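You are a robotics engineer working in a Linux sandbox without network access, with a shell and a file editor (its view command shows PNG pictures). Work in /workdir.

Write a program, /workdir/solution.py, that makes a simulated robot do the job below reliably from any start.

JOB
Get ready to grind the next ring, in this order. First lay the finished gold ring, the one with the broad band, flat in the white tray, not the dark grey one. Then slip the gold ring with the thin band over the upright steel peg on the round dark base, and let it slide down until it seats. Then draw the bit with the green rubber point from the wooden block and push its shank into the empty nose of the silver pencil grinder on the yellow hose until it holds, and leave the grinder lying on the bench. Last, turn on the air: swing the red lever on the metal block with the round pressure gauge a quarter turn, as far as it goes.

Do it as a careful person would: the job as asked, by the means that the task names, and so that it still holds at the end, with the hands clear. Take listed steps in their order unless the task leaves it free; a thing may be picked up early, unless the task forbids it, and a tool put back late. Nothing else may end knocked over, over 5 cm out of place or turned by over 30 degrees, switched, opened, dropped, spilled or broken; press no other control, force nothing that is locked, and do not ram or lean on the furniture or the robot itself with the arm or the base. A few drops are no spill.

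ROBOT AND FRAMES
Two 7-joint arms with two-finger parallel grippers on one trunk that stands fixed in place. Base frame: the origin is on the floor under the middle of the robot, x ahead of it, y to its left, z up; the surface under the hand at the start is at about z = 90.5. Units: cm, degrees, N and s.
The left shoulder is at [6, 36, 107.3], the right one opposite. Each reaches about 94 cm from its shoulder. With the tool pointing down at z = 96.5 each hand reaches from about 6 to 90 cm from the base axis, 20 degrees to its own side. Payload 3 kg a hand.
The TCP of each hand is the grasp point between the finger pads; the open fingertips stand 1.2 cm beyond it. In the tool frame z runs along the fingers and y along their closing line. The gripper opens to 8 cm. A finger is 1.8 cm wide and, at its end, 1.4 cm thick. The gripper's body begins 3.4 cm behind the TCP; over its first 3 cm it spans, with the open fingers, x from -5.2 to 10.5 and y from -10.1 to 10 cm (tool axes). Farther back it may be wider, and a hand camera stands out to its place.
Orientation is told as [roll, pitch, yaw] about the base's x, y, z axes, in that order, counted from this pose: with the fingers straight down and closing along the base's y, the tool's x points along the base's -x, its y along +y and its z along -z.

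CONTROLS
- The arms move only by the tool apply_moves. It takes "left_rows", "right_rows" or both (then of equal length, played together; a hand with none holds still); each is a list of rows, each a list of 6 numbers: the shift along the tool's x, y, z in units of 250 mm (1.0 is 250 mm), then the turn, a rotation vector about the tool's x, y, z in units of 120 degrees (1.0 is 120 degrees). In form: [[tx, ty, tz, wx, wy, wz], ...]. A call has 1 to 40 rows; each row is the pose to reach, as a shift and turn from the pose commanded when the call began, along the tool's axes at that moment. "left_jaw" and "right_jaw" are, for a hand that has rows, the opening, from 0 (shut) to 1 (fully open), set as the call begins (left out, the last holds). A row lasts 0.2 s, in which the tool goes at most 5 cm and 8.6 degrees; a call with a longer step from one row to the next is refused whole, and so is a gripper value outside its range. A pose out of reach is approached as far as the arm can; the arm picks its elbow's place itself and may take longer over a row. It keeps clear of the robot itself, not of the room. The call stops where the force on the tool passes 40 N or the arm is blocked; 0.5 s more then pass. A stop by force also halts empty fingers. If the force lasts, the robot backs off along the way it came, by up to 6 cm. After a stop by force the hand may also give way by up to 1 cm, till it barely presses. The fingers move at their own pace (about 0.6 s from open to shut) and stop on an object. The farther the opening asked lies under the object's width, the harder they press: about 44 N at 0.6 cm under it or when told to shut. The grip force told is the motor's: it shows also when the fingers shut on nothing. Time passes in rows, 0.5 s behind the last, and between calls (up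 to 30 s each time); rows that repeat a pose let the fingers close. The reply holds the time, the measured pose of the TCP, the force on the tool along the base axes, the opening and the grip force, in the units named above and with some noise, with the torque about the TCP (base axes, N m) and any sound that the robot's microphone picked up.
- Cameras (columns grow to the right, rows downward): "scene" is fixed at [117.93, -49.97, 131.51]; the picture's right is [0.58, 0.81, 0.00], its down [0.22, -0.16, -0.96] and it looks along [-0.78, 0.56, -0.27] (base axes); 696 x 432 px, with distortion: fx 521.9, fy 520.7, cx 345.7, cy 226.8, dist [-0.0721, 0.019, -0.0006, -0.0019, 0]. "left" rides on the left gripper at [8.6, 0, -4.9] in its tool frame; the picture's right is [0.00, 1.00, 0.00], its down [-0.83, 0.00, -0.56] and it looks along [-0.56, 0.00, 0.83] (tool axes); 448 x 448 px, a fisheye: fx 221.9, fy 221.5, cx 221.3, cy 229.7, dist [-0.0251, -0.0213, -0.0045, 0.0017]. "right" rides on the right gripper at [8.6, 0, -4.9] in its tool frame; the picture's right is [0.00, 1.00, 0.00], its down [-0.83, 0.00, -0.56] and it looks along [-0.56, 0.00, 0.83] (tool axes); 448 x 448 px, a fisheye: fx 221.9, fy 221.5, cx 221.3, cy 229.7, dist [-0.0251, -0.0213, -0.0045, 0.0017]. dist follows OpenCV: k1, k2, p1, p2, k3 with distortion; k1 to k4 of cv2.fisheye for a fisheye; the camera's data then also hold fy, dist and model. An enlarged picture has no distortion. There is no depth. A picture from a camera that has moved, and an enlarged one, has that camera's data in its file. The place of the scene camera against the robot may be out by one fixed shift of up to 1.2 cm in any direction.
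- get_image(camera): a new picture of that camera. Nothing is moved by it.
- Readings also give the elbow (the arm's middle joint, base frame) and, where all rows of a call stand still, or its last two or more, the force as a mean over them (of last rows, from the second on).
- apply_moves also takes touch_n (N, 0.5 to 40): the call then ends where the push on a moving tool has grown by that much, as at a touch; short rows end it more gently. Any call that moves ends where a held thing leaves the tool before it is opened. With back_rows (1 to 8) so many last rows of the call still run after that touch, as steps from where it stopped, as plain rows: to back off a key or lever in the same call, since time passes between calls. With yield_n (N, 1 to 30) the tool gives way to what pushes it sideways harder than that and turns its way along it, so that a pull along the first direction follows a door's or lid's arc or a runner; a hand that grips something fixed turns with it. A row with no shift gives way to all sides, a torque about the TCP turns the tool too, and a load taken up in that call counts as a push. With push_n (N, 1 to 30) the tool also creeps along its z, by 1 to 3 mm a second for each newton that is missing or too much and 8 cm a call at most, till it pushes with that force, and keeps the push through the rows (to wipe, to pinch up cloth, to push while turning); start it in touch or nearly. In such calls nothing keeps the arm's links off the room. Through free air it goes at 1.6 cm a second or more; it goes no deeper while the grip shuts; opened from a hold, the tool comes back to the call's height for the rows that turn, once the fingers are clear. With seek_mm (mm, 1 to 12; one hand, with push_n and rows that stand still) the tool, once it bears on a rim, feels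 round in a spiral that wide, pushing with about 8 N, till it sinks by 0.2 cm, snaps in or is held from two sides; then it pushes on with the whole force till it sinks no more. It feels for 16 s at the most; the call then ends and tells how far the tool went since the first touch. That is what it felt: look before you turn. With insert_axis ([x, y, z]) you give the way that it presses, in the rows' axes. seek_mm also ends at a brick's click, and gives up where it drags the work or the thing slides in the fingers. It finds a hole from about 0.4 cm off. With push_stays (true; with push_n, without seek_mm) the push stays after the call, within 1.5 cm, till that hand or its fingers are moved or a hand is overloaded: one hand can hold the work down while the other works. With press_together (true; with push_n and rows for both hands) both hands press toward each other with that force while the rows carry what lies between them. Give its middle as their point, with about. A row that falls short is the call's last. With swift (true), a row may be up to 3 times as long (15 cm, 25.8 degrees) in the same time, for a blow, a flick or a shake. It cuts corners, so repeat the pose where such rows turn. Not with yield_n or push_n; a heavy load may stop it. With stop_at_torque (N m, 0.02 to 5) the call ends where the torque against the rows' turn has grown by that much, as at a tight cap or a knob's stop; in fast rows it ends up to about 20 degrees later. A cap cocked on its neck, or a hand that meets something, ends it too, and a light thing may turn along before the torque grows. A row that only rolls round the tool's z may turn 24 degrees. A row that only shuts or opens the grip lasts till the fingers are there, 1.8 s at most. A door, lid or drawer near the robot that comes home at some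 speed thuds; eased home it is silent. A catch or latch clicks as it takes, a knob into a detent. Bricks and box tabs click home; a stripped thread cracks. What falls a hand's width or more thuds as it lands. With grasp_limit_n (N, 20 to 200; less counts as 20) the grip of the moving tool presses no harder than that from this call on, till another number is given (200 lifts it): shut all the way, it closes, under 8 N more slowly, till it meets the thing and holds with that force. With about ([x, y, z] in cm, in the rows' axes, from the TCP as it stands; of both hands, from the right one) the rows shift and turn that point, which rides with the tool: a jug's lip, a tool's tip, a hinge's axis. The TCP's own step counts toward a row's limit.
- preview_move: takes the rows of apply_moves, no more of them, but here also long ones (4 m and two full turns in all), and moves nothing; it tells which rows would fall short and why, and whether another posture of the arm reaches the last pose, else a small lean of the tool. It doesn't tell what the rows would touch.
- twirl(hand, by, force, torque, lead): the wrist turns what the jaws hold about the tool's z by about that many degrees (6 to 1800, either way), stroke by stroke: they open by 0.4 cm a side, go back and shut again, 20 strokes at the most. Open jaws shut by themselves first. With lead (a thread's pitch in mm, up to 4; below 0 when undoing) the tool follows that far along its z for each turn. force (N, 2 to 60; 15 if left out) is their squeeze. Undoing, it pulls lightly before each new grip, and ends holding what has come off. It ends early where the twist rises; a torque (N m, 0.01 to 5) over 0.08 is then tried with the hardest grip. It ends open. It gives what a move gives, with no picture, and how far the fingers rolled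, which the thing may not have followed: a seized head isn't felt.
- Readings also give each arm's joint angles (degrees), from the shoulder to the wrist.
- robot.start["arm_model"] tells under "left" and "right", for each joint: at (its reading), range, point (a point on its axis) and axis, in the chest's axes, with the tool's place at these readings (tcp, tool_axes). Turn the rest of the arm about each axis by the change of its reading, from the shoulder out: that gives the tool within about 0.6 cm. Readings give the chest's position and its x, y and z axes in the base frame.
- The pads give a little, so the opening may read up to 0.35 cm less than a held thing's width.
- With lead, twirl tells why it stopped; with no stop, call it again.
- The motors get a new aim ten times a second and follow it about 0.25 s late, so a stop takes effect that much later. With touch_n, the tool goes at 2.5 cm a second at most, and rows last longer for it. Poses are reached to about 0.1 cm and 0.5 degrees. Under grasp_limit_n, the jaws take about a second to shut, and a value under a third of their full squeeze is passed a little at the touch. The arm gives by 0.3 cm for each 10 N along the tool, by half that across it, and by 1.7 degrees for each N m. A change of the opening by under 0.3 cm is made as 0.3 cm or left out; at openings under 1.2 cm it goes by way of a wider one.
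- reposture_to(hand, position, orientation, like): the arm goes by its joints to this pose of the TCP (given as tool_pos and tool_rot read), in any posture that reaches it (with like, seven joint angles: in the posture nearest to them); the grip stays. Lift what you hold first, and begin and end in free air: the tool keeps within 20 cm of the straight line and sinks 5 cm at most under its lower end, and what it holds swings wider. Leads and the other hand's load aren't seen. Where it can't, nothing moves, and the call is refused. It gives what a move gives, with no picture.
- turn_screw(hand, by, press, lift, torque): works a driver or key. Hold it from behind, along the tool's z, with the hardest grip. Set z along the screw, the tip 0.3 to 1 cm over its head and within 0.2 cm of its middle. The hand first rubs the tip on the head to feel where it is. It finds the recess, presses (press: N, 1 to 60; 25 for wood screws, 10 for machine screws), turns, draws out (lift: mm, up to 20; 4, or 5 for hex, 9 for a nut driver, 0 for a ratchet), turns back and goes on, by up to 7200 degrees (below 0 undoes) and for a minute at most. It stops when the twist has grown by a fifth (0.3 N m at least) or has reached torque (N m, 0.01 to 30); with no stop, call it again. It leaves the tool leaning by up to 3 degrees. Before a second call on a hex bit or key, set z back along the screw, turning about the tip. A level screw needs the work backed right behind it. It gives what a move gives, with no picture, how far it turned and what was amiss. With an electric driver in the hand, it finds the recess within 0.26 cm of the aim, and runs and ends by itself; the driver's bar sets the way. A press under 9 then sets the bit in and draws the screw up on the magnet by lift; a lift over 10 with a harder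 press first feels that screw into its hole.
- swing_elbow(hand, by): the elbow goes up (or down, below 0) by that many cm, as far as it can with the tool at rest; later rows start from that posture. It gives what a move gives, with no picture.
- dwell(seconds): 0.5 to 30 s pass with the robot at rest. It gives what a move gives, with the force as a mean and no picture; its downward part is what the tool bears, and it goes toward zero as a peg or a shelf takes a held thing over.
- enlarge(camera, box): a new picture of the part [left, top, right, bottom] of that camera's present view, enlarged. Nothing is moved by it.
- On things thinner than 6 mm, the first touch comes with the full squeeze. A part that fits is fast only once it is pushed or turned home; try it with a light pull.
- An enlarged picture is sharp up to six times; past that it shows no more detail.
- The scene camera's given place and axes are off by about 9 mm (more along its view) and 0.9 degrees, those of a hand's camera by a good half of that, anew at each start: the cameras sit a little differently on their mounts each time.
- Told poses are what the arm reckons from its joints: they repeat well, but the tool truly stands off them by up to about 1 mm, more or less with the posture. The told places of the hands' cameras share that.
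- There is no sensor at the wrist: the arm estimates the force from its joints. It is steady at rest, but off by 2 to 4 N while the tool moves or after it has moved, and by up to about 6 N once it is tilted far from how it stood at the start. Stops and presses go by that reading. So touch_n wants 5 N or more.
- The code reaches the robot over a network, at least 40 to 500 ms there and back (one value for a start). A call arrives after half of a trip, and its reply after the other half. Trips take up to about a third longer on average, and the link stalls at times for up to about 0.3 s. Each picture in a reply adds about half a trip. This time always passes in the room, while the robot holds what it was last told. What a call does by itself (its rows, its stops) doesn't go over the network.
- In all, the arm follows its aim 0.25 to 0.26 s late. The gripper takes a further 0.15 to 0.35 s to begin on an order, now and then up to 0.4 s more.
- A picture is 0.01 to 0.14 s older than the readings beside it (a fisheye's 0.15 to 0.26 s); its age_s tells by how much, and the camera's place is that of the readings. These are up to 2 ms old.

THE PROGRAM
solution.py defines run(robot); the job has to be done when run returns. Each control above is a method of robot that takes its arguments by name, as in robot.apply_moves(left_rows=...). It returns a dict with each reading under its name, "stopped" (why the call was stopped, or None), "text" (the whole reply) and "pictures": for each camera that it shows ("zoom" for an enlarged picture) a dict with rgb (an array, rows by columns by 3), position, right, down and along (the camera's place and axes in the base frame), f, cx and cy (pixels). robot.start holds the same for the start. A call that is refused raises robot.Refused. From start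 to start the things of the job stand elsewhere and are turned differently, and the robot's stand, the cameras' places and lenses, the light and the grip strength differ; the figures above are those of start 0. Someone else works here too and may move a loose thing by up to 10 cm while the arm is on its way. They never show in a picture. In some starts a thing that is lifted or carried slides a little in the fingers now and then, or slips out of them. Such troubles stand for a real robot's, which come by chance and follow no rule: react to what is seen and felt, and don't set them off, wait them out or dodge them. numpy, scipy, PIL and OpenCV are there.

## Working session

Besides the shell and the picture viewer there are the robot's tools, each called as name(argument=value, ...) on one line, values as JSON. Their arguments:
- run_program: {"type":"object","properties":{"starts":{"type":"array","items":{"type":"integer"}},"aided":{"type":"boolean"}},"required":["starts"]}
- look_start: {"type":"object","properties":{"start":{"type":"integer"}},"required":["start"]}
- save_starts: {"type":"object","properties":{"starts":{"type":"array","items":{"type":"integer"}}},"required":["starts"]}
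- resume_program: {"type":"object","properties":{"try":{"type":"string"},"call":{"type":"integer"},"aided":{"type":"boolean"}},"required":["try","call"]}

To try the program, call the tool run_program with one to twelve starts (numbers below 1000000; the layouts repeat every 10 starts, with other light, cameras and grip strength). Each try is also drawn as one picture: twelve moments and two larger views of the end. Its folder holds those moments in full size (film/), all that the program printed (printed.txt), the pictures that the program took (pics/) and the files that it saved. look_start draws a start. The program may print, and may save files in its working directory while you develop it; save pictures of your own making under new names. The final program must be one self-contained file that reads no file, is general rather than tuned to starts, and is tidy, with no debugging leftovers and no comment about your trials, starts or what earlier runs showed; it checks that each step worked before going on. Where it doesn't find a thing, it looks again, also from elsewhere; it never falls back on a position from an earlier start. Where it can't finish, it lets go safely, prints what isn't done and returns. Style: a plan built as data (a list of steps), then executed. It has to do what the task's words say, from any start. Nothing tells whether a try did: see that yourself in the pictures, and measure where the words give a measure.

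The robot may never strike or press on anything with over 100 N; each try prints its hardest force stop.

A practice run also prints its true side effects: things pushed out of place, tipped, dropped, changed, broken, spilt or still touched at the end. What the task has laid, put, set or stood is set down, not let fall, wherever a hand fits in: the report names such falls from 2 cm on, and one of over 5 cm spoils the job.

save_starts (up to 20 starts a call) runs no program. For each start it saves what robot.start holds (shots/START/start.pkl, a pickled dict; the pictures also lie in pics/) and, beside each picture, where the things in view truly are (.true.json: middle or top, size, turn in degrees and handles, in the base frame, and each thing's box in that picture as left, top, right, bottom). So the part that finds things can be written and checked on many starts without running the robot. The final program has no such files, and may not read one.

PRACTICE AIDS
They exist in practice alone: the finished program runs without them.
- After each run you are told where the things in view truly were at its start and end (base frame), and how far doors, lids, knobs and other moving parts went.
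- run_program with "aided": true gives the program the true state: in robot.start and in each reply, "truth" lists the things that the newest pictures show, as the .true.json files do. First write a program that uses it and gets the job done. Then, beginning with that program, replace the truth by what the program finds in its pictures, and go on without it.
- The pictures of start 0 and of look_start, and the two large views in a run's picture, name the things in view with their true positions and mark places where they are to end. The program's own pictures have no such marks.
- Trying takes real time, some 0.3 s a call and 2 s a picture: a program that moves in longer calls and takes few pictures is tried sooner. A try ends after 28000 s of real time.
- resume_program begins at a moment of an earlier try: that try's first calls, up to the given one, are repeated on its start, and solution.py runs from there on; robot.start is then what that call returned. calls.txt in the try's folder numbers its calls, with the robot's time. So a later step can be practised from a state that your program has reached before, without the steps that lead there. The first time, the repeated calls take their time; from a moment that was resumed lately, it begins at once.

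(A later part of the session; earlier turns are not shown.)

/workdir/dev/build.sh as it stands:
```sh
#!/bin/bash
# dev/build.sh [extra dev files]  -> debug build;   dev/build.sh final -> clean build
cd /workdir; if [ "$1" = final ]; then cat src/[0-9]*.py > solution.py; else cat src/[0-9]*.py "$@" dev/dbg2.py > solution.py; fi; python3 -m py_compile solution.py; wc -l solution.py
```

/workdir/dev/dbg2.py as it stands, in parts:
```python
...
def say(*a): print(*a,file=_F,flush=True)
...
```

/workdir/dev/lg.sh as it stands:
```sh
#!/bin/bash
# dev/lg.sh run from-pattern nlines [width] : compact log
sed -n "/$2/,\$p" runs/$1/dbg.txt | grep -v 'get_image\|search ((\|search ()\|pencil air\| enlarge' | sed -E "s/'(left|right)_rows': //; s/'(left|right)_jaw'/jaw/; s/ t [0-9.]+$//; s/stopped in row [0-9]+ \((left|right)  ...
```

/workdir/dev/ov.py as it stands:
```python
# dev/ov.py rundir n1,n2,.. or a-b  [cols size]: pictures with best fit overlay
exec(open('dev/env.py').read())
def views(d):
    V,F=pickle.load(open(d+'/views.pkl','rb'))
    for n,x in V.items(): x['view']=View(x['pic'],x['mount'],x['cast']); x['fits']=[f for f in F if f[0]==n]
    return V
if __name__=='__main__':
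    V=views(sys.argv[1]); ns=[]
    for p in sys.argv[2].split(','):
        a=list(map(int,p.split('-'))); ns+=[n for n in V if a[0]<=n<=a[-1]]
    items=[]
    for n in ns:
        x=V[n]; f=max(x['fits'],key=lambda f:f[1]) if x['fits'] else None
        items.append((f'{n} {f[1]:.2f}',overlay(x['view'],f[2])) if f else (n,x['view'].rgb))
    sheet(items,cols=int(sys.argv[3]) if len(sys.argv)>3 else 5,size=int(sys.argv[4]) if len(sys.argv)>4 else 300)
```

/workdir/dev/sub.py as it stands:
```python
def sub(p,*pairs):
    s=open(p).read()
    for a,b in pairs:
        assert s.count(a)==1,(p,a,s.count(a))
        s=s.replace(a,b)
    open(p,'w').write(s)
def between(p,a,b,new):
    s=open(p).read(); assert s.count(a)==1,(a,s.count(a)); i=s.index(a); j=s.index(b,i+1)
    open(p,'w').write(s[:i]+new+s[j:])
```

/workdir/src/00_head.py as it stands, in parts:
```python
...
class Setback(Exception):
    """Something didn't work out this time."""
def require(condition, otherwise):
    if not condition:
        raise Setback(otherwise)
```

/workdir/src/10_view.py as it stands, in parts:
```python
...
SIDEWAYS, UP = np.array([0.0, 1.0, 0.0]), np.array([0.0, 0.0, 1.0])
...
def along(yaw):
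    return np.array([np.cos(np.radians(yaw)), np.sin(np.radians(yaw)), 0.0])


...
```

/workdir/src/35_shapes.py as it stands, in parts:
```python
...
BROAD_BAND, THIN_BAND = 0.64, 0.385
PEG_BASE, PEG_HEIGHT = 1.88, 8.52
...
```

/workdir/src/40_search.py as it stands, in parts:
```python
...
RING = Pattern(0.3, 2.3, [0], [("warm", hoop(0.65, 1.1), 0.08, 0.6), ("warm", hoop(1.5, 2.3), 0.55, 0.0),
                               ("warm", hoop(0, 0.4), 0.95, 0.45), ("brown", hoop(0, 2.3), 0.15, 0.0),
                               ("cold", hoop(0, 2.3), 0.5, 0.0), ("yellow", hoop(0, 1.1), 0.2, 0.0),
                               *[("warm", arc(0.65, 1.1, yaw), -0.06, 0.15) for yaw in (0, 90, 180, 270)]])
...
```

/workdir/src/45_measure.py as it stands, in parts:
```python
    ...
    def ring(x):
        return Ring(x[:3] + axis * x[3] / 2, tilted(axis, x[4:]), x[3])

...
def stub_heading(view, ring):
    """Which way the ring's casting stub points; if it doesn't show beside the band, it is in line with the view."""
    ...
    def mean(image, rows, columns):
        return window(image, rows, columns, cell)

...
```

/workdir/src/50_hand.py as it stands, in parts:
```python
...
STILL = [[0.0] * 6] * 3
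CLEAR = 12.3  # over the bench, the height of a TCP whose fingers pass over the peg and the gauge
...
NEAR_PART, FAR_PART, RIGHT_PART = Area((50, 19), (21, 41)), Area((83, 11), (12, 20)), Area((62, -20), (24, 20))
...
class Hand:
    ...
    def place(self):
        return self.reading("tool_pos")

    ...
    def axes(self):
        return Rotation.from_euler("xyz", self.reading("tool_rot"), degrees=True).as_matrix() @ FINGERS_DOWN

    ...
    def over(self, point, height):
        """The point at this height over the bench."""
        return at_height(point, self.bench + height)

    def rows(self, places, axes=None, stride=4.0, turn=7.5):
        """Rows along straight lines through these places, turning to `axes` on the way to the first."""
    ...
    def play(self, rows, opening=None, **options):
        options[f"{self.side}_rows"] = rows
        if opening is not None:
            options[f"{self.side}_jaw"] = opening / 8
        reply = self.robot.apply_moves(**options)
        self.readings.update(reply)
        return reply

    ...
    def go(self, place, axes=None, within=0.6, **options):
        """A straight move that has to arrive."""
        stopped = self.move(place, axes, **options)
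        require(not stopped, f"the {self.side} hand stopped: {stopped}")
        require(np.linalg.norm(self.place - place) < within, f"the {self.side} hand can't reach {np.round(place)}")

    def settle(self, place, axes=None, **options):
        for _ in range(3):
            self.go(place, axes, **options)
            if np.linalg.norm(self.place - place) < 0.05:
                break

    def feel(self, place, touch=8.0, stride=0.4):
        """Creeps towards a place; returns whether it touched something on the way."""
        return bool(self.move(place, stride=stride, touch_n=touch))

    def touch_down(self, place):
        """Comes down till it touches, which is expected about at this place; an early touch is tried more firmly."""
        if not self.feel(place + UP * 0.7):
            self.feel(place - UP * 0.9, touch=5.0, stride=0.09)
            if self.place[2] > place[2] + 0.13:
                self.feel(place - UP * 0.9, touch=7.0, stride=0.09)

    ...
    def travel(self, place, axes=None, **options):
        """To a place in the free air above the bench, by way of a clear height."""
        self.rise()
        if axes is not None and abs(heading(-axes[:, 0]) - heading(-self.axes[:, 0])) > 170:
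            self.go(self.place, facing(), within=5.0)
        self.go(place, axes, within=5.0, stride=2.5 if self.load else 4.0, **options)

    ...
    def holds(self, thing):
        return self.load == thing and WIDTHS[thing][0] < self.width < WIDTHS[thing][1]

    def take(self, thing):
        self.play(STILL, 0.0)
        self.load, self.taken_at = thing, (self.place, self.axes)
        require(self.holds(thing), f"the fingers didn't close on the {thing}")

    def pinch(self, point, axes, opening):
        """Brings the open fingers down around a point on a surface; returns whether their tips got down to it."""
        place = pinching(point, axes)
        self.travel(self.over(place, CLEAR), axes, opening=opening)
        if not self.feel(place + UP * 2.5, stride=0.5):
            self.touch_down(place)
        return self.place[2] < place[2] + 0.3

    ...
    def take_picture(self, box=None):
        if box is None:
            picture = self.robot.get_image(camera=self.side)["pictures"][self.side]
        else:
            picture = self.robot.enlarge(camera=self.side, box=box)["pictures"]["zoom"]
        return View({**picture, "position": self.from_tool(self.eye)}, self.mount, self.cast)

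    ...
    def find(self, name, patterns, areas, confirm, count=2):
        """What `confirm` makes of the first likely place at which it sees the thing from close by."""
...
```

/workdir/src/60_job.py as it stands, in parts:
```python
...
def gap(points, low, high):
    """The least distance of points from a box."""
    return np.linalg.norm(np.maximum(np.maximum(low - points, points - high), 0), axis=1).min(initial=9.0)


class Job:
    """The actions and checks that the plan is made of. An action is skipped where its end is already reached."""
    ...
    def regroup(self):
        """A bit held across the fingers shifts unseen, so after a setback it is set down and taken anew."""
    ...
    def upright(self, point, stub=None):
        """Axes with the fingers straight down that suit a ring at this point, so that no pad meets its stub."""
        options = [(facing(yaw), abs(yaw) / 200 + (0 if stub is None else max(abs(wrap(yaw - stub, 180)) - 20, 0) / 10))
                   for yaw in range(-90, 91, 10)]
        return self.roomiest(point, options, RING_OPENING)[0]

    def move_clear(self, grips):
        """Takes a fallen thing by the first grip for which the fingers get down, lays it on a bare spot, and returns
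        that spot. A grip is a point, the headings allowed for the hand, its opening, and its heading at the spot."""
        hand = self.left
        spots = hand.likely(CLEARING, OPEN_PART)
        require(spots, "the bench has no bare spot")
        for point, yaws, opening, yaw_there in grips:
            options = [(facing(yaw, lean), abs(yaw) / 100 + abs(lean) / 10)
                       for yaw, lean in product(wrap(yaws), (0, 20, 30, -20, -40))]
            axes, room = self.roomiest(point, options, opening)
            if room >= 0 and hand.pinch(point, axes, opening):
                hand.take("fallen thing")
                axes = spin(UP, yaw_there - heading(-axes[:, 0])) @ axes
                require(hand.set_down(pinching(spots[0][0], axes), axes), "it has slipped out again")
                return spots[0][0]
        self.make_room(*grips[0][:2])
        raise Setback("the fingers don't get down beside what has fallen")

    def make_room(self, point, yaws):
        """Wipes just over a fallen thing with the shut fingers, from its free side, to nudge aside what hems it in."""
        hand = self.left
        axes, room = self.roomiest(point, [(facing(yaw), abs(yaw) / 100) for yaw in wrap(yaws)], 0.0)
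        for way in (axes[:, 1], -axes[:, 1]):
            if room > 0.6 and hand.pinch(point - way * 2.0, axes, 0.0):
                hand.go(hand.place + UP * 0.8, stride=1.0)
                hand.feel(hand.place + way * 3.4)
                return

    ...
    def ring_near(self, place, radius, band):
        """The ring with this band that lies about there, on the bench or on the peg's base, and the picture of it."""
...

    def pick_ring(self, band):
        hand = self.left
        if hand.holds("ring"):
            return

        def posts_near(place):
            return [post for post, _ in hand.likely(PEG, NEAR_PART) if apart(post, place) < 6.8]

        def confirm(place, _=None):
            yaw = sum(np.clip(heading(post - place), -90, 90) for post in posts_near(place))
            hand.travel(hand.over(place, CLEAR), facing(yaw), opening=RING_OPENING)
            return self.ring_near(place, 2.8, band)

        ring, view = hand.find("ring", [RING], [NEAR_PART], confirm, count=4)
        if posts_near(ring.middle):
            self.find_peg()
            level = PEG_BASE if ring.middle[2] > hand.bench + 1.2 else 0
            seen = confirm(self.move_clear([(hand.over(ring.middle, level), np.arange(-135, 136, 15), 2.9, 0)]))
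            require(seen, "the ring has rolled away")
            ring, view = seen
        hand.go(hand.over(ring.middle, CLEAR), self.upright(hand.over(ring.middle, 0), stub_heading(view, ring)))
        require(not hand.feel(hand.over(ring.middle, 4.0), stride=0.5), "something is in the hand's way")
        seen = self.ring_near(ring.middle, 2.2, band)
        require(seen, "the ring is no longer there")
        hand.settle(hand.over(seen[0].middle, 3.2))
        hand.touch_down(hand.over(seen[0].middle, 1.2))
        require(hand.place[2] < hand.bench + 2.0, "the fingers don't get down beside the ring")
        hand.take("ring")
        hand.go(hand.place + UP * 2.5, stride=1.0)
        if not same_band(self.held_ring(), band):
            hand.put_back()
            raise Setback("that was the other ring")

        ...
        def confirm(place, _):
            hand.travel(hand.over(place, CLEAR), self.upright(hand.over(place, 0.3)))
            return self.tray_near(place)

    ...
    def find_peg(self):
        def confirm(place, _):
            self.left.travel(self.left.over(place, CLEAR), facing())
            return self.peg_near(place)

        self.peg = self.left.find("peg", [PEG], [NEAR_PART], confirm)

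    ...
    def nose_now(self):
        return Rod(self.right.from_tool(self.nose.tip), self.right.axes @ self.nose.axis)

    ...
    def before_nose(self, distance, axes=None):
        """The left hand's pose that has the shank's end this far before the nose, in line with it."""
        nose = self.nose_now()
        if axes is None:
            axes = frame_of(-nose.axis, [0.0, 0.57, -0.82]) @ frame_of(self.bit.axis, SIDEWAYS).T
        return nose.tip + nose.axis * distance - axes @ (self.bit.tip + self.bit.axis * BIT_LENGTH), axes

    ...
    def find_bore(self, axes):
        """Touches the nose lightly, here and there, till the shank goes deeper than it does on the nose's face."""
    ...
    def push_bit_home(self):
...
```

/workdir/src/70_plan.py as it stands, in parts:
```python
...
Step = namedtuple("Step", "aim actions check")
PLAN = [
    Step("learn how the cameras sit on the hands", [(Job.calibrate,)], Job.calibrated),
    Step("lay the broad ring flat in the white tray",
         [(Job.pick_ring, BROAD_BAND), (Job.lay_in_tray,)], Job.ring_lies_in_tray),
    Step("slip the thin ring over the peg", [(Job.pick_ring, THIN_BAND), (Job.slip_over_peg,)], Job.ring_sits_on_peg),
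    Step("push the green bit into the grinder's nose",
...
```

```bash
cd /workdir && dev/lg.sh 032_start56 'green_spot' 600 | grep -B9 -A18 -m1 '!!!' | cut -c1-130; grep 'DEPTH\|!!!\|bare_shank' runs/032_start56/dbg.txt | cut -c1-80 | tr '\n' ' '; N=$(grep -B1 'measure_bit' runs/032_start56/dbg.txt >/dev/null; grep -B3 'measure_bit' runs/032_start56/dbg.txt | grep enlarge | awk '{print $1}' | tr '\n' ',' | sed 's/,$//'); python3 dev/ov.py runs/032_start56 $N 5 320
```

```text
86 L {'touch_n': 8.0 19} [71.68 10.03 94.17] [0.0 0.0 -15.3] F[0.2 -0.5 2.1] w4.84  
87 L {'touch_n': 8.0 6} [71.7 10.0 93.51] [-0.1 0.1 -15.3] F[0.2 0.2 2.0] w4.84 TOUCH
88 L {6} [71.59 10.02 102.71] [0.0 0.0 -15.3] F[-0.5 -0.4 0.2] w4.84  
89 L {14 jaw: 0.0} [73.32 10.64 102.79] [0.0 0.1 75.4] F[-0.2 -0.2 1.0] w0.0  
90 L {'touch_n': 8.0 19} [73.37 10.67 94.21] [0.0 0.1 75.3] F[-0.8 -0.5 1.9] w0.0  
91 L {'touch_n': 8.0 6} [73.32 10.72 92.29] [0.0 0.1 75.3] F[-0.8 -0.4 1.6] w0.0  
92 L {'touch_n': 5.0 19} [73.3 10.73 91.74] [0.0 0.0 75.3] F[0.3 0.0 2.2] w0.0 TOUCH
93 L {2} [73.29 10.72 92.52] [-0.1 0.1 75.2] F[-1.3 0.5 0.6] w0.0  
94 L {'touch_n': 8.0 10} [70.0 11.57 92.54] [-0.1 0.1 75.2] F[0.6 -0.5 0.5] w0.0  
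!!! the fingers don't get down beside what has fallen
95 L {7} [69.99 11.59 102.81] [-0.1 0.1 75.3] F[-0.6 -1.1 0.1] w0.0  
96 L {13} [48.08 50.03 114.05] [-0.1 10.2 -0.2] F[-0.9 -0.6 0.0] w0.0  
98 L {8} [48.05 25.95 113.94] [0.1 9.8 0.1] F[-0.7 0.2 1.1] w0.0  
100 L {7} [47.98 4.04 113.89] [0.0 10.2 0.0] F[-1.0 0.1 0.8] w0.0  
102 L {8} [72.0 14.07 114.09] [-0.1 -5.0 0.0] F[-0.9 1.0 0.3] w0.0  
104 L {9} [68.06 41.92 114.18] [0.3 -5.0 0.0] F[-0.9 -0.1 0.5] w0.0  
106 L {9 jaw: 0.31} [68.43 12.22 102.95] [0.2 -15.2 -56.0] F[-1.2 -1.3 0.8] w2.5  
108 L {11 jaw: 0.31} [68.52 12.26 102.99] [0.1 -14.6 14.3] F[0.1 1.1 0.0] w2.5  
    green_spot [71.36 11.25 90.86]
 q..    measure_bit ([71.68 12.16 90.85] [-0.34 -0.94  0.02])
 q0.97    measure_bit ([71.67 12.16 90.87] [-0.34 -0.94  0.01])
110 L {9 jaw: 0.2} [71.33 11.29 102.72] [-0.3 0.0 70.3] F[-0.5 -0.3 1.4] w1.61  
111 L {'touch_n': 8.0 19} [71.34 11.34 94.13] [-0.3 0.0 70.2] F[-0.3 -0.2 2.7] w1.61  
112 L {'touch_n': 8.0 6} [71.38 11.32 92.42] [-0.3 0.0 70.2] F[0.1 -0.7 2.6] w1.61  
113 L {'touch_n': 5.0 20} [71.39 11.32 91.75] [-0.3 0.0 70.2] F[0.2 -0.6 2.7] w1.61 TOUCH
114 L {3 jaw: 0.0} [71.4 11.32 91.75] [-0.3 0.0 70.2] F[0.4 -0.7 2.3] w0.49   T [71.0 10.2 90.9] 89
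115 L {8} [71.34 11.33 104.7] [-0.3 0.0 70.2] F[0.1 0.2 -0.2] w0.49   T [70.9 10.2 103.9] 89
116 L {4} [71.35 11.33 110.73] [-0.3 0.0 70.2] F[-0.4 -0.8 1.4] w0.49   T [71.0 10.2 109.9] 89
!!! the fingers don't get down beside what has fallen    DEPTH -0.02 off [0.02 0.02]    DEPTH -0.01 off [-0.22 -0.06]    DEPTH -0.04 off [ 0.14 -0.07]    DEPTH -0.01 off [-0.02  0.  ]    DEPTH -0.03 off [-0.19 -0.03]    DEPTH -0.01 off [ 0.19 -0.12]    DEPTH 0.03 off [-0.17  0.12]    DEPTH -0.06 off [-0.15 -0.24]    DEPTH -0.03 off [0.12 0.11]    DEPTH -0.04 off [ 0.06 -0.22]    DEPTH -0.03 off [-0.35  0.01]    DEPTH -0.02 off [0.38 0.01]    DEPTH -0.01 off [-0.34  0.08]    DEPTH -0.00 off [-0.28 -0.25]    DEPTH -0.03 off [0.3  0.08]    DEPTH 0.00 off [ 0.29 -0.23]    DEPTH -0.02 off [-0.52 -0.2 ]    DEPTH 1.01 off [0.43 0.15]    DEPTH 1.02 off [-0.58  0.14] !!! the shank doesn't find the bore    DEPTH 0.37 off [-0. -0.]     bare_shank 1.54 
```

View /workdir/v/a.png

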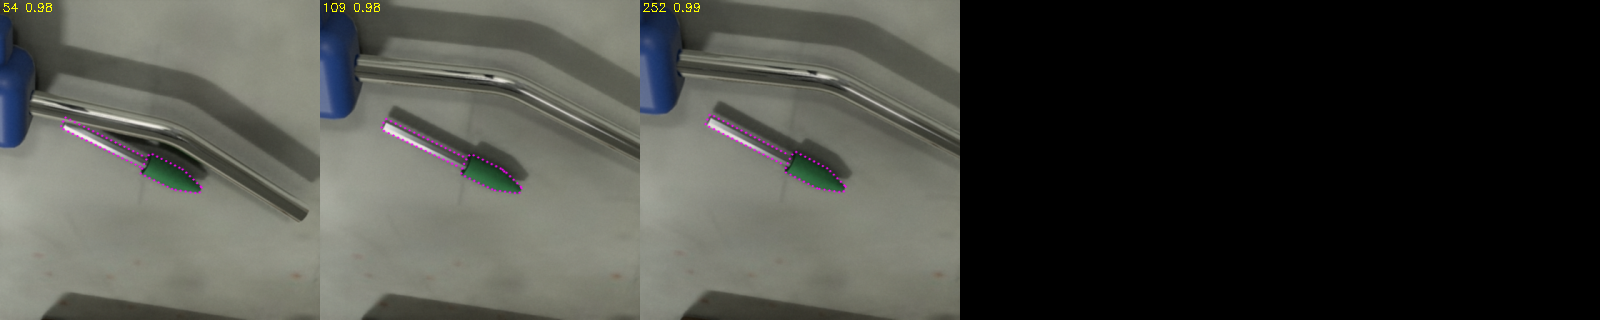

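```bash
cd /workdir && cat > /tmp/ed.py <<'E'
exec(open('dev/sub.py').read())
J='src/60_job.py'
between(J,"# Where the shank feels for the bore","\n\ndef gap(","")
between(J,"    def find_bore(self, axes):","    def push_bit_home(",'''    def find_bore(self, axes):
        """Touches the nose lightly, each time where the bore is likeliest, till the shank goes deeper than it does on
        the nose's face. Along the pads, where a bit can slide, its place is less sure than across them."""
        hand, axis, face = self.left, self.nose_now().axis, [0.08]
        grid = np.mgrid[-0.8:0.81:0.04, -0.4:0.41:0.04].reshape(2, -1).T
        offsets = grid @ [np.cross(axes[:, 1], axis), axes[:, 1]]
        odds = np.exp(-np.linalg.norm(grid / [0.14, 0.08], axis=1))
        for _ in range(24):
            hand.settle(self.before_nose(0.5, axes)[0] + offsets[odds.argmax()], axes, stride=0.5)
            hand.feel(hand.place - axis * 1.7, touch=6.0, stride=0.12)
            require(hand.holds("bit"), "the bit has slipped out")
            reached = hand.place - self.before_nose(0.0, hand.axes)[0]
            depth = -reached @ axis
            away = np.linalg.norm(offsets - reached - axis * depth, axis=1)
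            if depth > 0.75:
                odds *= 0.002 + ramp(away, 0.35, 0.55)
            elif depth < np.median(face) + 0.19:
                odds *= 0.04 + ramp(away, 0.07, 0.16) * ramp(away, 0.65, 0.5)
                face.append(depth)
            else:
                return
            hand.go(hand.place + axis * (depth + 0.9), stride=0.6)
        raise Setback("the shank doesn't find the bore")

''')
E
python3 /tmp/ed.py; sed -n 1,16p src/60_job.py; cat > dev/t_probe.py <<'E'
import numpy as np
def ramp(v,a,b): return np.clip((v-a)/(b-a),0,1)
r=np.random.default_rng(0)
for sig in ([.06,.05],[.15,.09],[.3,.12]):
    N=[]
    for t in range(1000):
        c=r.normal(0,sig); f0=r.normal(0,.08); face=[.08]
        grid=np.mgrid[-0.8:0.81:0.04,-0.4:0.41:0.04].reshape(2,-1).T; odds=np.exp(-np.linalg.norm(grid/[.14,.08],axis=1))
        for n in range(1,25):
            p=grid[odds.argmax()]+r.normal(0,.05,2); d=np.linalg.norm(p-c); away=np.linalg.norm(grid-p,axis=1)
            depth=f0+r.normal(0,.025)+(1 if d>.5 else .36 if d<.11 else 0)
            if depth>.75: odds*=.002+ramp(away,.35,.55)
            elif depth<np.median(face)+.19: odds*=.04+ramp(away,.07,.16)*ramp(away,.65,.5); face.append(depth)
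            else: break
        else: n=99
        N.append(n if d<.11 or n==99 else 100)
    N=np.array(N); print(sig,np.percentile(N,[50,75,90,97]),(N==99).mean(),(N==100).mean())
E
python3 dev/t_probe.py
```

```text
# ---------------------------------------------------------------- the job

SHOULDER, WRIST, REACH, TWIST = np.array([6.0, 36.0, 107.3]), 21.0, 77.0, 138.0
GRIPPER_BOXES = np.array([[(-5.2, -10, -30), (5.2, 10, -3.4)], [(0, -2.5, -30), (10.5, 2.5, -3.4)]])
RING_OPENING, BIT_OPENING = 3.4, 1.6
GRINDER_GRIP = 6.8  # from the nose, ahead of the throttle collar
CROSSWISE_DEPTH = 0.95  # how far beyond the TCP a bit taken off the bench lies across the fingers
GIVE = 0.08  # cm for each N with which the two hands press on each other
HOME_SHANK = 1.8  # no more of the shank than this shows when the bit is home


def gap(points, low, high):
    """The least distance of points from a box."""
    return np.linalg.norm(np.maximum(np.maximum(low - points, points - high), 0), axis=1).min(initial=9.0)


[0.06, 0.05] [ 1.    2.    5.   15.03] 0.006 0.0
[0.15, 0.09] [ 3.   5.   8.1 13. ] 0.001 0.0
[0.3, 0.12] [ 5.  8. 10. 14.] 0.005 0.0
```

```bash
cd /workdir && cat dev/x_dropring.py dev/x_dropgrinder.py; for d in runs/01[5-9]* runs/02[0-7]*; do n=$(grep -c 'held thing left' $d/dbg.txt 2>/dev/null); [ "$n" != 0 ] && echo $d $(grep -B3 'held thing left' $d/dbg.txt | grep -v '!!!' | grep -B1 'held thing left' | grep -o ' w[0-9.]*' | tr -d '\n'); done
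```

```text
# ---- dev: let rings fall, then carry on
_r=np.random.default_rng(1)
def _dropper(band,where):
    st={}
    def drop(job):
        if st: return
        h=job.left; r=np.random.default_rng(int(abs(h.mount[0])*1e6)+len(_D)); _D.append(1)
        if where=='peg':
            job.find_peg(); p=job.peg+UP*11.5+along(r.uniform(0,360))*r.uniform(.8,4.5); h.go(p)
        else:
            p=h.over((r.uniform(42,58),r.uniform(0,40)),11.5); h.travel(p)
        h.release(); st[1]=1; h.play(STILL*3); h.take_picture(); say('DROP',where,p); job.regroup()
    return Step('drop',[(Job.pick_ring,band),(drop,)],lambda j:bool(st))
_D=[]
PLAN[1:]=[_dropper(BROAD_BAND,'peg'),PLAN[1],_dropper(THIN_BAND,'peg'),_dropper(THIN_BAND,'peg'),_dropper(THIN_BAND,'peg'),PLAN[2]]
TRIES=2


# ---- dev: let the grinder fall, then carry on
def _dropg(job):
    if hasattr(job,'dropped'): return
    h=job.right; r=np.random.default_rng(int(abs(h.mount[0])*1e6)); f=r.uniform(.2,1.2)
    p=h.over(job.lever.place+[-8,24,0],12.5); f=min(f,1)
    h.go(h.place+(p-h.place)*f,facing(90*f,35*f),stride=1.5,turn=5.0); h.play(STILL*2,4.0); h.play(STILL,0.0); job.dropped=True; say('DROP',f); raise Setback('dropped')
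def _dropg2(job):
    if hasattr(job,'dropped2'): return
    h=job.right; job.left.park(); h.play(STILL*2,4.0); h.play(STILL,0.0); job.dropped2=True; say('DROP2'); raise Setback('dropped')
del PLAN[1:3]
PLAN[1].actions.insert(3,(_dropg,)); PLAN[2].actions.insert(0,(_dropg2,))
runs/016_start31 w0.53 w0.0
runs/022_start52 w1.97 w0.0
runs/023_start46
runs/024_start52 w0.0 w3.42 w0.0
runs/025_start55 w0.56 w0.0
runs/026_start54 w0.0
runs/027_start54 w0.0 w0.0 w0.0 w0.0 w0.0grep: runs/023_start46/dbg.txt: No such file or directory
```

```bash
cd /workdir && cat > /tmp/ed.py <<'E'
exec(open('dev/sub.py').read())
J='src/60_job.py'
between(J,"        ring, view = hand.find(\"ring\"","        hand.take(\"ring\")",'''        ring, view = hand.find("ring", [RING], [NEAR_PART], confirm, count=4)
        if posts_near(ring.middle):
            self.find_peg()
        if posts_near(ring.middle) or not self.straddle_ring(ring, view, band):
            point = hand.over(ring.middle, PEG_BASE if ring.middle[2] > hand.bench + 1.2 else 0)
            choices = [range(-135, 136, 15), (-90, 90), (-135, 45), (-45, 135)]
            seen = confirm(self.move_clear([(point, np.array(yaws), 2.9, 0) for yaws in choices]))
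            require(seen and self.straddle_ring(*seen, band), "the ring has rolled away")
''')
sub(J,
('''    def pick_ring(self, band):
''','''    def straddle_ring(self, ring, view, band):
        """Brings the fingers down on both sides of a ring; returns whether there is room to."""
        hand = self.left
        hand.go(hand.over(ring.middle, CLEAR), self.upright(hand.over(ring.middle, 0), stub_heading(view, ring)))
        if hand.feel(hand.over(ring.middle, 4.0), stride=0.5):
            return False
        seen = self.ring_near(ring.middle, 2.2, band)
        require(seen, "the ring is no longer there")
        hand.settle(hand.over(seen[0].middle, 3.2))
        hand.touch_down(hand.over(seen[0].middle, 1.2))
        return hand.place[2] < hand.bench + 1.8

    def pick_ring(self, band):
        """Takes the ring with this band. If it lies badly, it is first moved clear."""
'''),
("self.make_room(*grips[0][:2])","self.make_room(*grips[0][:3])"),
("def make_room(self, point, yaws):","def make_room(self, point, yaws, opening):"),
("hand.pinch(point - way * 2.0, axes, 0.0)","hand.pinch(point - way * (opening / 2 + 1.2), axes, 0.0)"),
("hand.feel(hand.place + way * 3.4)","hand.feel(hand.place + way * (opening + 1.8))"),
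)
E
python3 /tmp/ed.py; cat > dev/x_dropring2.py <<'E'


# ---- dev: let rings fall while they are carried, then carry on
_D=[]
def _dropper(band):
    st={}
    def drop(job):
        if st: return
        h=job.left; r=np.random.default_rng(int(abs(h.mount[0])*1e6)+len(_D)); _D.append(1)
        p=h.over((r.uniform(38,56),r.uniform(-3,42)),CLEAR); h.travel(p); w=along(r.uniform(0,360))
        h.play(h.rows([p+w*8],stride=2.0),h.width+1.3); h.load=None; st[1]=1; h.play(STILL*3); h.go(h.place+UP*10); h.take_picture(); say('DROP',band,p); job.regroup()
    return Step('drop',[(Job.pick_ring,band),(drop,)],lambda j:bool(st))
PLAN[1:]=[*[_dropper(BROAD_BAND) for _ in range(3)],PLAN[1],*[_dropper(THIN_BAND) for _ in range(3)],PLAN[2]]
TRIES=3
E
dev/build.sh dev/x_dropring2.py
```

```text
1610 solution.py
```

run_program(starts=[64,65,66,67], aided=true)

```text
start 64: the program ran to its end; ended at 439 s after 295 calls; force stops 1, the hardest at 40 N; side effects: none; picture: runs/033_start64/film.png
truly, at the start (base frame, cm): broad cast ring middle [48.1, 15.8, 90.8], turned -10.0 degrees; white ring tray top [51.1, 47.1, 90.8], turned -98.0 degrees; rough ring middle [41.5, 20.6, 90.7], turned -155.0 degrees; steel ring peg top [48.7, -8.0, 94.4], turned 92.0 degrees; pencil air grinder middle [62.5, -10.2, 91.5], turned 80.0 degrees; red air cock middle [69.0, -33.8, 96.7], turned to 0.0 degrees (shut 0.0, open 90.0); cotton polishing mop middle [71.0, -50.6, 102.0], turned to 0.0 degrees (shut 0.0, open 360.0); yellow grinder hose middle [71.2, -21.8, 91.8]; knurled throttle collar middle [60.2, -10.1, 91.4], turned to 0.0 degrees (shut 0.0, open 90.0); steel ring peg middle [48.7, -8.0, 94.7], turned 92.0 degrees; wooden ring stick middle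 [66.8, 26.0, 91.6], turned 94.0 degrees; blue blow gun hose middle [76.8, -9.8, 91.0]; blow gun trigger middle [67.2, -1.3, 91.4], turned to -0.0 degrees (shut 0.0, open 14.0); blue blow gun middle [69.6, 1.5, 91.4], turned 90.0 degrees; red rouge bar middle [75.0, 19.0, 91.6], turned 100.0 degrees
truly, at the end (base frame, cm): broad cast ring middle [50.8, 47.2, 91.2], turned -179.0 degrees; white ring tray top [51.1, 47.1, 90.8], turned -98.0 degrees; rough ring middle [48.6, -8.0, 95.4], turned -179.0 degrees; steel ring peg top [48.7, -8.0, 94.4], turned 92.0 degrees; pencil air grinder middle [62.5, -10.2, 91.5], turned 80.0 degrees; red air cock middle [69.0, -33.8, 96.7], turned to 0.0 degrees (shut 0.0, open 90.0); white ring tray middle [51.1, 47.1, 91.3], turned -98.0 degrees; wooden ring stick middle [66.8, 26.0, 91.6], turned 94.0 degrees; vice jaw middle [38.2, -62.0, 97.5], slid to -0.0 (shut 0.0, open 8.0); yellow polishing cloth middle [75.2, 40.2, 90.6], its own corners [[84.0, 31.8, 90.6], [83.6, 48.5, 90.7], [66.9, 48.3, 90.8], [67.2, 31.7, 90.6]], 100% lying open; red rouge bar middle [75.0, 19.0, 91.6], turned 100.0 degrees; vice screw bar middle [30.7, -62.0, 95.1], turned to -0.0 degrees (shut 0.0, open 200.0); cotton polishing mop middle [71.0, -50.6, 102.0], turned to 0.0 degrees (shut 0.0, open 360.0); white felt bob middle [81.0, 10.0, 93.5], turned 90.0 degrees; press ram middle [88.0, 56.0, 104.2], slid to 0.0 (shut 0.0, open 4.2); blow gun trigger middle [67.2, -1.3, 91.4], turned to -0.0 degrees (shut 0.0, open 14.0)
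truly, parts that move: red air cock turns from 0 (shut) to 90 (open) degrees: 0 at the start, 0 to 0 on the way, 0 at the end; cotton polishing mop turns from 0 (shut) to 360 (open) degrees: 0 at the start, 0 to 0 on the way, 0 at the end; knurled throttle collar turns from 0 (shut) to 90 (open) degrees: 0 at the start, 0 to 0 on the way, 0 at the end; blow gun trigger turns from 0 (shut) to 14 (open) degrees: -0 at the start, -0 to -0 on the way, -0 at the end; vice jaw slides from 0 (shut) to 80 (open) mm: -0 at the start, -0 to -0 on the way, -0 at the end; vice screw bar turns from 0 (shut) to 200 (open) degrees: -0 at the start, -0 to -0 on the way, -0 at the end; press ram slides from 0 (shut) to 42 (open) mm: 0 at the start, 0 to 0 on the way, 0 at the end; bench scale tare button slides from 0 (shut) to 2 (open) mm: -0 at the start, -0 to -0 on the way, -0 at the end
Setback while trying to drop: the ring is no longer there
All done.

start 65: the program ran to its end; ended at 655 s after 299 calls; force stops 0; side effects: done tray was pushed out of place; picture: runs/033_start65/film.png
truly, at the start (base frame, cm): broad cast ring middle [57.8, 10.7, 90.8], turned 71.0 degrees; white ring tray top [47.9, 37.8, 90.8], turned 154.0 degrees; rough ring middle [48.5, 21.4, 90.7], turned 154.0 degrees; steel ring peg top [45.6, 8.4, 94.4], turned 77.0 degrees; pencil air grinder middle [62.5, -5.2, 91.5], turned 80.0 degrees; red air cock middle [69.0, -28.8, 96.7], turned to 0.0 degrees (shut 0.0, open 90.0); steel ring peg middle [45.6, 8.4, 94.7], turned 77.0 degrees; wooden ring stick middle [66.8, 31.0, 91.6], turned 94.0 degrees; white ring tray middle [47.9, 37.8, 91.3], turned 154.0 degrees; knurled throttle collar middle [60.2, -5.1, 91.4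], turned to 0.0 degrees (shut 0.0, open 90.0); red rouge bar middle [75.0, 24.0, 91.6], turned 100.0 degrees; blow gun trigger middle [67.2, 3.7, 91.4], turned to -0.0 degrees (shut 0.0, open 14.0); blue blow gun middle [69.6, 6.5, 91.4], turned 90.0 degrees; white felt bob middle [81.0, 15.0, 93.5], turned 90.0 degrees; green rubber point middle [81.1, 9.1, 93.6], turned 90.0 degrees; yellow grinder hose middle [71.2, -16.8, 91.8]
truly, at the end (base frame, cm): broad cast ring middle [40.4, 32.1, 91.2], turned -118.0 degrees; white ring tray top [37.3, 36.8, 90.8], turned 148.0 degrees; rough ring middle [48.5, 21.4, 90.7], turned 154.0 degrees; steel ring peg top [45.6, 8.4, 94.4], turned 77.0 degrees; pencil air grinder middle [62.5, -5.2, 91.5], turned 80.0 degrees; red air cock middle [69.0, -28.8, 96.7], turned to 0.0 degrees (shut 0.0, open 90.0); white ring tray middle [37.3, 36.8, 91.3], turned 148.0 degrees; wooden ring stick middle [66.8, 31.0, 91.6], turned 94.0 degrees; vice jaw middle [38.2, -57.0, 97.5], slid to -0.0 (shut 0.0, open 8.0); red rouge bar middle [75.0, 24.0, 91.6], turned 100.0 degrees; vice screw bar middle [30.7, -57.0, 95.1], turned to -0.0 degrees (shut 0.0, open 200.0); steel ring peg middle [45.6, 8.4, 94.7], turned 77.0 degrees; yellow polishing cloth middle [75.2, 45.2, 90.6], its own corners [[84.0, 36.8, 90.6], [83.6, 53.5, 90.7], [66.9, 53.3, 90.8], [67.2, 36.7, 90.6]], 100% lying open; cotton polishing mop middle [71.0, -45.6, 102.0], turned to 0.0 degrees (shut 0.0, open 360.0); white felt bob middle [81.0, 15.0, 93.5], turned 90.0 degrees; blow gun trigger middle [67.2, 3.7, 91.4], turned to -0.0 degrees (shut 0.0, open 14.0)
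truly, parts that move: red air cock turns from 0 (shut) to 90 (open) degrees: 0 at the start, 0 to 0 on the way, 0 at the end; knurled throttle collar turns from 0 (shut) to 90 (open) degrees: 0 at the start, 0 to 0 on the way, 0 at the end; blow gun trigger turns from 0 (shut) to 14 (open) degrees: -0 at the start, -0 to -0 on the way, -0 at the end; vice jaw slides from 0 (shut) to 80 (open) mm: -0 at the start, -0 to -0 on the way, -0 at the end; vice screw bar turns from 0 (shut) to 200 (open) degrees: -0 at the start, -0 to -0 on the way, -0 at the end; cotton polishing mop turns from 0 (shut) to 360 (open) degrees: 0 at the start, 0 to 0 on the way, 0 at the end; press ram slides from 0 (shut) to 42 (open) mm: 0 at the start, 0 to 0 on the way, 0 at the end; bench scale tare button slides from 0 (shut) to 2 (open) mm: -0 at the start, -0 to -0 on the way, -0 at the end
Setback while trying to drop: the fingers don't get down beside what has fallen
Setback while trying to drop: the fingers don't get down beside what has fallen
Setback while trying to drop: the fingers don't get down beside what has fallen
Setback while trying to drop: the fingers don't get down beside what has fallen
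Setback while trying to drop: the fingers don't get down beside what has fallen
Not done: drop; lay the broad ring flat in the white tray; drop; drop; drop; slip the thin ring over the peg

start 66: the program ran to its end; ended at 609 s after 394 calls; force stops 0; side effects: rough ring2 on the floor; rough ring2 was dropped, not set down; picture: runs/033_start66/film.png
truly, at the start (base frame, cm): broad cast ring middle [46.5, 23.2, 90.8], turned 10.0 degrees; white ring tray top [46.1, 33.8, 90.8], turned -8.0 degrees; rough ring middle [45.7, -5.8, 90.7], turned 51.0 degrees; steel ring peg top [44.6, 5.2, 94.4], turned 47.0 degrees; pencil air grinder middle [62.5, -5.2, 91.5], turned 80.0 degrees; red air cock middle [69.0, -28.8, 96.7], turned to 0.0 degrees (shut 0.0, open 90.0); knurled throttle collar middle [60.2, -5.1, 91.4], turned to 0.0 degrees (shut 0.0, open 90.0); yellow grinder hose middle [71.2, -16.8, 91.8]; wooden ring stick middle [66.8, 31.0, 91.6], turned 94.0 degrees; white ring tray middle [46.1, 33.8, 91.3], turned -8.0 degrees; cotton polishing mop middle [71.0, -45.6, 102.0], turned to 0.0 degrees (shut 0.0, open 360.0); steel ring peg middle [44.6, 5.2, 94.7], turned 47.0 degrees; red rouge bar middle [75.0, 24.0, 91.6], turned 100.0 degrees; blow gun trigger middle [67.2, 3.7, 91.4], turned to -0.0 degrees (shut 0.0, open 14.0); blue blow gun middle [69.6, 6.5, 91.4], turned 90.0 degrees; blue blow gun hose middle [76.8, -4.8, 91.0]
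truly, at the end (base frame, cm): broad cast ring middle [46.1, 34.0, 91.2], turned 45.0 degrees; white ring tray top [46.2, 34.0, 90.8], turned -7.0 degrees; steel ring peg top [44.6, 5.2, 94.4], turned 47.0 degrees; pencil air grinder middle [62.5, -5.2, 91.5], turned 80.0 degrees; red air cock middle [69.0, -28.8, 96.7], turned to 0.0 degrees (shut 0.0, open 90.0); white ring tray middle [46.2, 34.0, 91.3], turned -7.0 degrees; wooden ring stick middle [66.8, 31.0, 91.6], turned 94.0 degrees; vice jaw middle [38.2, -57.0, 97.5], slid to -0.0 (shut 0.0, open 8.0); red rouge bar middle [75.0, 24.0, 91.6], turned 100.0 degrees; vice screw bar middle [30.7, -57.0, 95.1], turned to -0.0 degrees (shut 0.0, open 200.0); yellow polishing cloth middle [75.2, 45.2, 90.6], its own corners [[84.0, 36.8, 90.6], [83.6, 53.5, 90.7], [66.9, 53.3, 90.8], [67.2, 36.7, 90.6]], 100% lying open; cotton polishing mop middle [71.0, -45.6, 102.0], turned to 0.0 degrees (shut 0.0, open 360.0); steel ring peg middle [44.6, 5.2, 94.7], turned 47.0 degrees; white felt bob middle [81.0, 15.0, 93.5], turned 90.0 degrees; blow gun trigger middle [67.2, 3.7, 91.4], turned to -0.0 degrees (shut 0.0, open 14.0); blue blow gun middle [69.6, 6.5, 91.4], turned 90.0 degrees
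truly, parts that move: red air cock turns from 0 (shut) to 90 (open) degrees: 0 at the start, 0 to 0 on the way, 0 at the end; knurled throttle collar turns from 0 (shut) to 90 (open) degrees: 0 at the start, 0 to 0 on the way, 0 at the end; cotton polishing mop turns from 0 (shut) to 360 (open) degrees: 0 at the start, 0 to 0 on the way, 0 at the end; blow gun trigger turns from 0 (shut) to 14 (open) degrees: -0 at the start, -0 to -0 on the way, -0 at the end; vice jaw slides from 0 (shut) to 80 (open) mm: -0 at the start, -0 to -0 on the way, -0 at the end; vice screw bar turns from 0 (shut) to 200 (open) degrees: -0 at the start, -0 to -0 on the way, -0 at the end; press ram slides from 0 (shut) to 42 (open) mm: 0 at the start, 0 to 0 on the way, 0 at the end; bench scale tare button slides from 0 (shut) to 2 (open) mm: -0 at the start, -0 to -0 on the way, -0 at the end
Setback while trying to drop: the fingers don't get down beside what has fallen
Setback while trying to drop: the ring can't be found
Setback while trying to drop: the ring can't be found
Setback while trying to drop: the ring can't be found
Not done: drop; slip the thin ring over the peg

start 67: the program ran to its end; ended at 467 s after 300 calls; force stops 0; side effects: rough ring2 was dropped, not set down; held ring was dropped, not set down; picture: runs/033_start67/film.png
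truly, at the start (base frame, cm): broad cast ring middle [35.0, 40.0, 90.8], turned 12.0 degrees; white ring tray top [50.0, 41.6, 90.8], turned -80.0 degrees; rough ring middle [53.2, 6.7, 90.7], turned -176.0 degrees; steel ring peg top [45.9, 25.5, 94.4], turned 102.0 degrees; pencil air grinder middle [57.5, -5.2, 91.5], turned 80.0 degrees; red air cock middle [64.0, -28.7, 96.7], turned to 0.0 degrees (shut 0.0, open 90.0); knurled throttle collar middle [55.2, -5.1, 91.4], turned to 0.0 degrees (shut 0.0, open 90.0); yellow grinder hose middle [66.3, -16.8, 91.8]; white ring tray middle [50.0, 41.6, 91.3], turned -80.0 degrees; press lever middle [86.7, 64.0, 115.8], turned to -0.0 degrees (shut 0.0, open 110.0); wooden ring stick middle [61.8, 31.0, 91.6], turned 94.0 degrees; blow gun trigger middle [62.2, 3.7, 91.4], turned to -0.0 degrees (shut 0.0, open 14.0); blue blow gun middle [64.6, 6.5, 91.4], turned 90.0 degrees; steel ring peg middle [45.9, 25.5, 94.7], turned 102.0 degrees; blue blow gun hose middle [71.8, -4.8, 91.0]; yellow polishing cloth middle [70.2, 45.3, 90.6], its own corners [[79.0, 36.8, 90.6], [78.6, 53.6, 90.7], [61.9, 53.4, 90.8], [62.2, 36.7, 90.6]], 100% lying open
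truly, at the end (base frame, cm): broad cast ring middle [49.9, 41.7, 91.2], turned -17.0 degrees; white ring tray top [50.0, 41.6, 90.8], turned -80.0 degrees; rough ring middle [45.8, 25.4, 95.4], turned -124.0 degrees; steel ring peg top [45.9, 25.5, 94.4], turned 102.0 degrees; pencil air grinder middle [57.5, -5.2, 91.5], turned 80.0 degrees; red air cock middle [64.0, -28.7, 96.7], turned to 0.0 degrees (shut 0.0, open 90.0); white ring tray middle [50.0, 41.6, 91.3], turned -80.0 degrees; steel ring peg middle [45.9, 25.5, 94.7], turned 102.0 degrees; wooden ring stick middle [61.8, 31.0, 91.6], turned 94.0 degrees; red rouge bar middle [70.0, 24.0, 91.6], turned 100.0 degrees; vice jaw middle [33.2, -57.0, 97.5], slid to -0.0 (shut 0.0, open 8.0); yellow polishing cloth middle [70.2, 45.3, 90.6], its own corners [[79.0, 36.8, 90.6], [78.6, 53.6, 90.7], [61.9, 53.4, 90.8], [62.2, 36.7, 90.6]], 100% lying open; cotton polishing mop middle [66.0, -45.5, 102.0], turned to 0.0 degrees (shut 0.0, open 360.0); vice screw bar middle [25.7, -57.0, 95.1], turned to -0.0 degrees (shut 0.0, open 200.0); white felt bob middle [76.0, 15.0, 93.5], turned 90.0 degrees; blow gun trigger middle [62.2, 3.7, 91.4], turned to -0.0 degrees (shut 0.0, open 14.0)
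truly, parts that move: red air cock turns from 0 (shut) to 90 (open) degrees: 0 at the start, 0 to 0 on the way, 0 at the end; knurled throttle collar turns from 0 (shut) to 90 (open) degrees: 0 at the start, 0 to 0 on the way, 0 at the end; press lever turns from 0 (shut) to 110 (open) degrees: -0 at the start, -0 to -0 on the way, -0 at the end; blow gun trigger turns from 0 (shut) to 14 (open) degrees: -0 at the start, -0 to -0 on the way, -0 at the end; vice jaw slides from 0 (shut) to 80 (open) mm: -0 at the start, -0 to -0 on the way, -0 at the end; cotton polishing mop turns from 0 (shut) to 360 (open) degrees: 0 at the start, 0 to 0 on the way, 0 at the end; vice screw bar turns from 0 (shut) to 200 (open) degrees: -0 at the start, -0 to -0 on the way, -0 at the end; press ram slides from 0 (shut) to 42 (open) mm: 0 at the start, 0 to 0 on the way, 0 at the end
All done.
```

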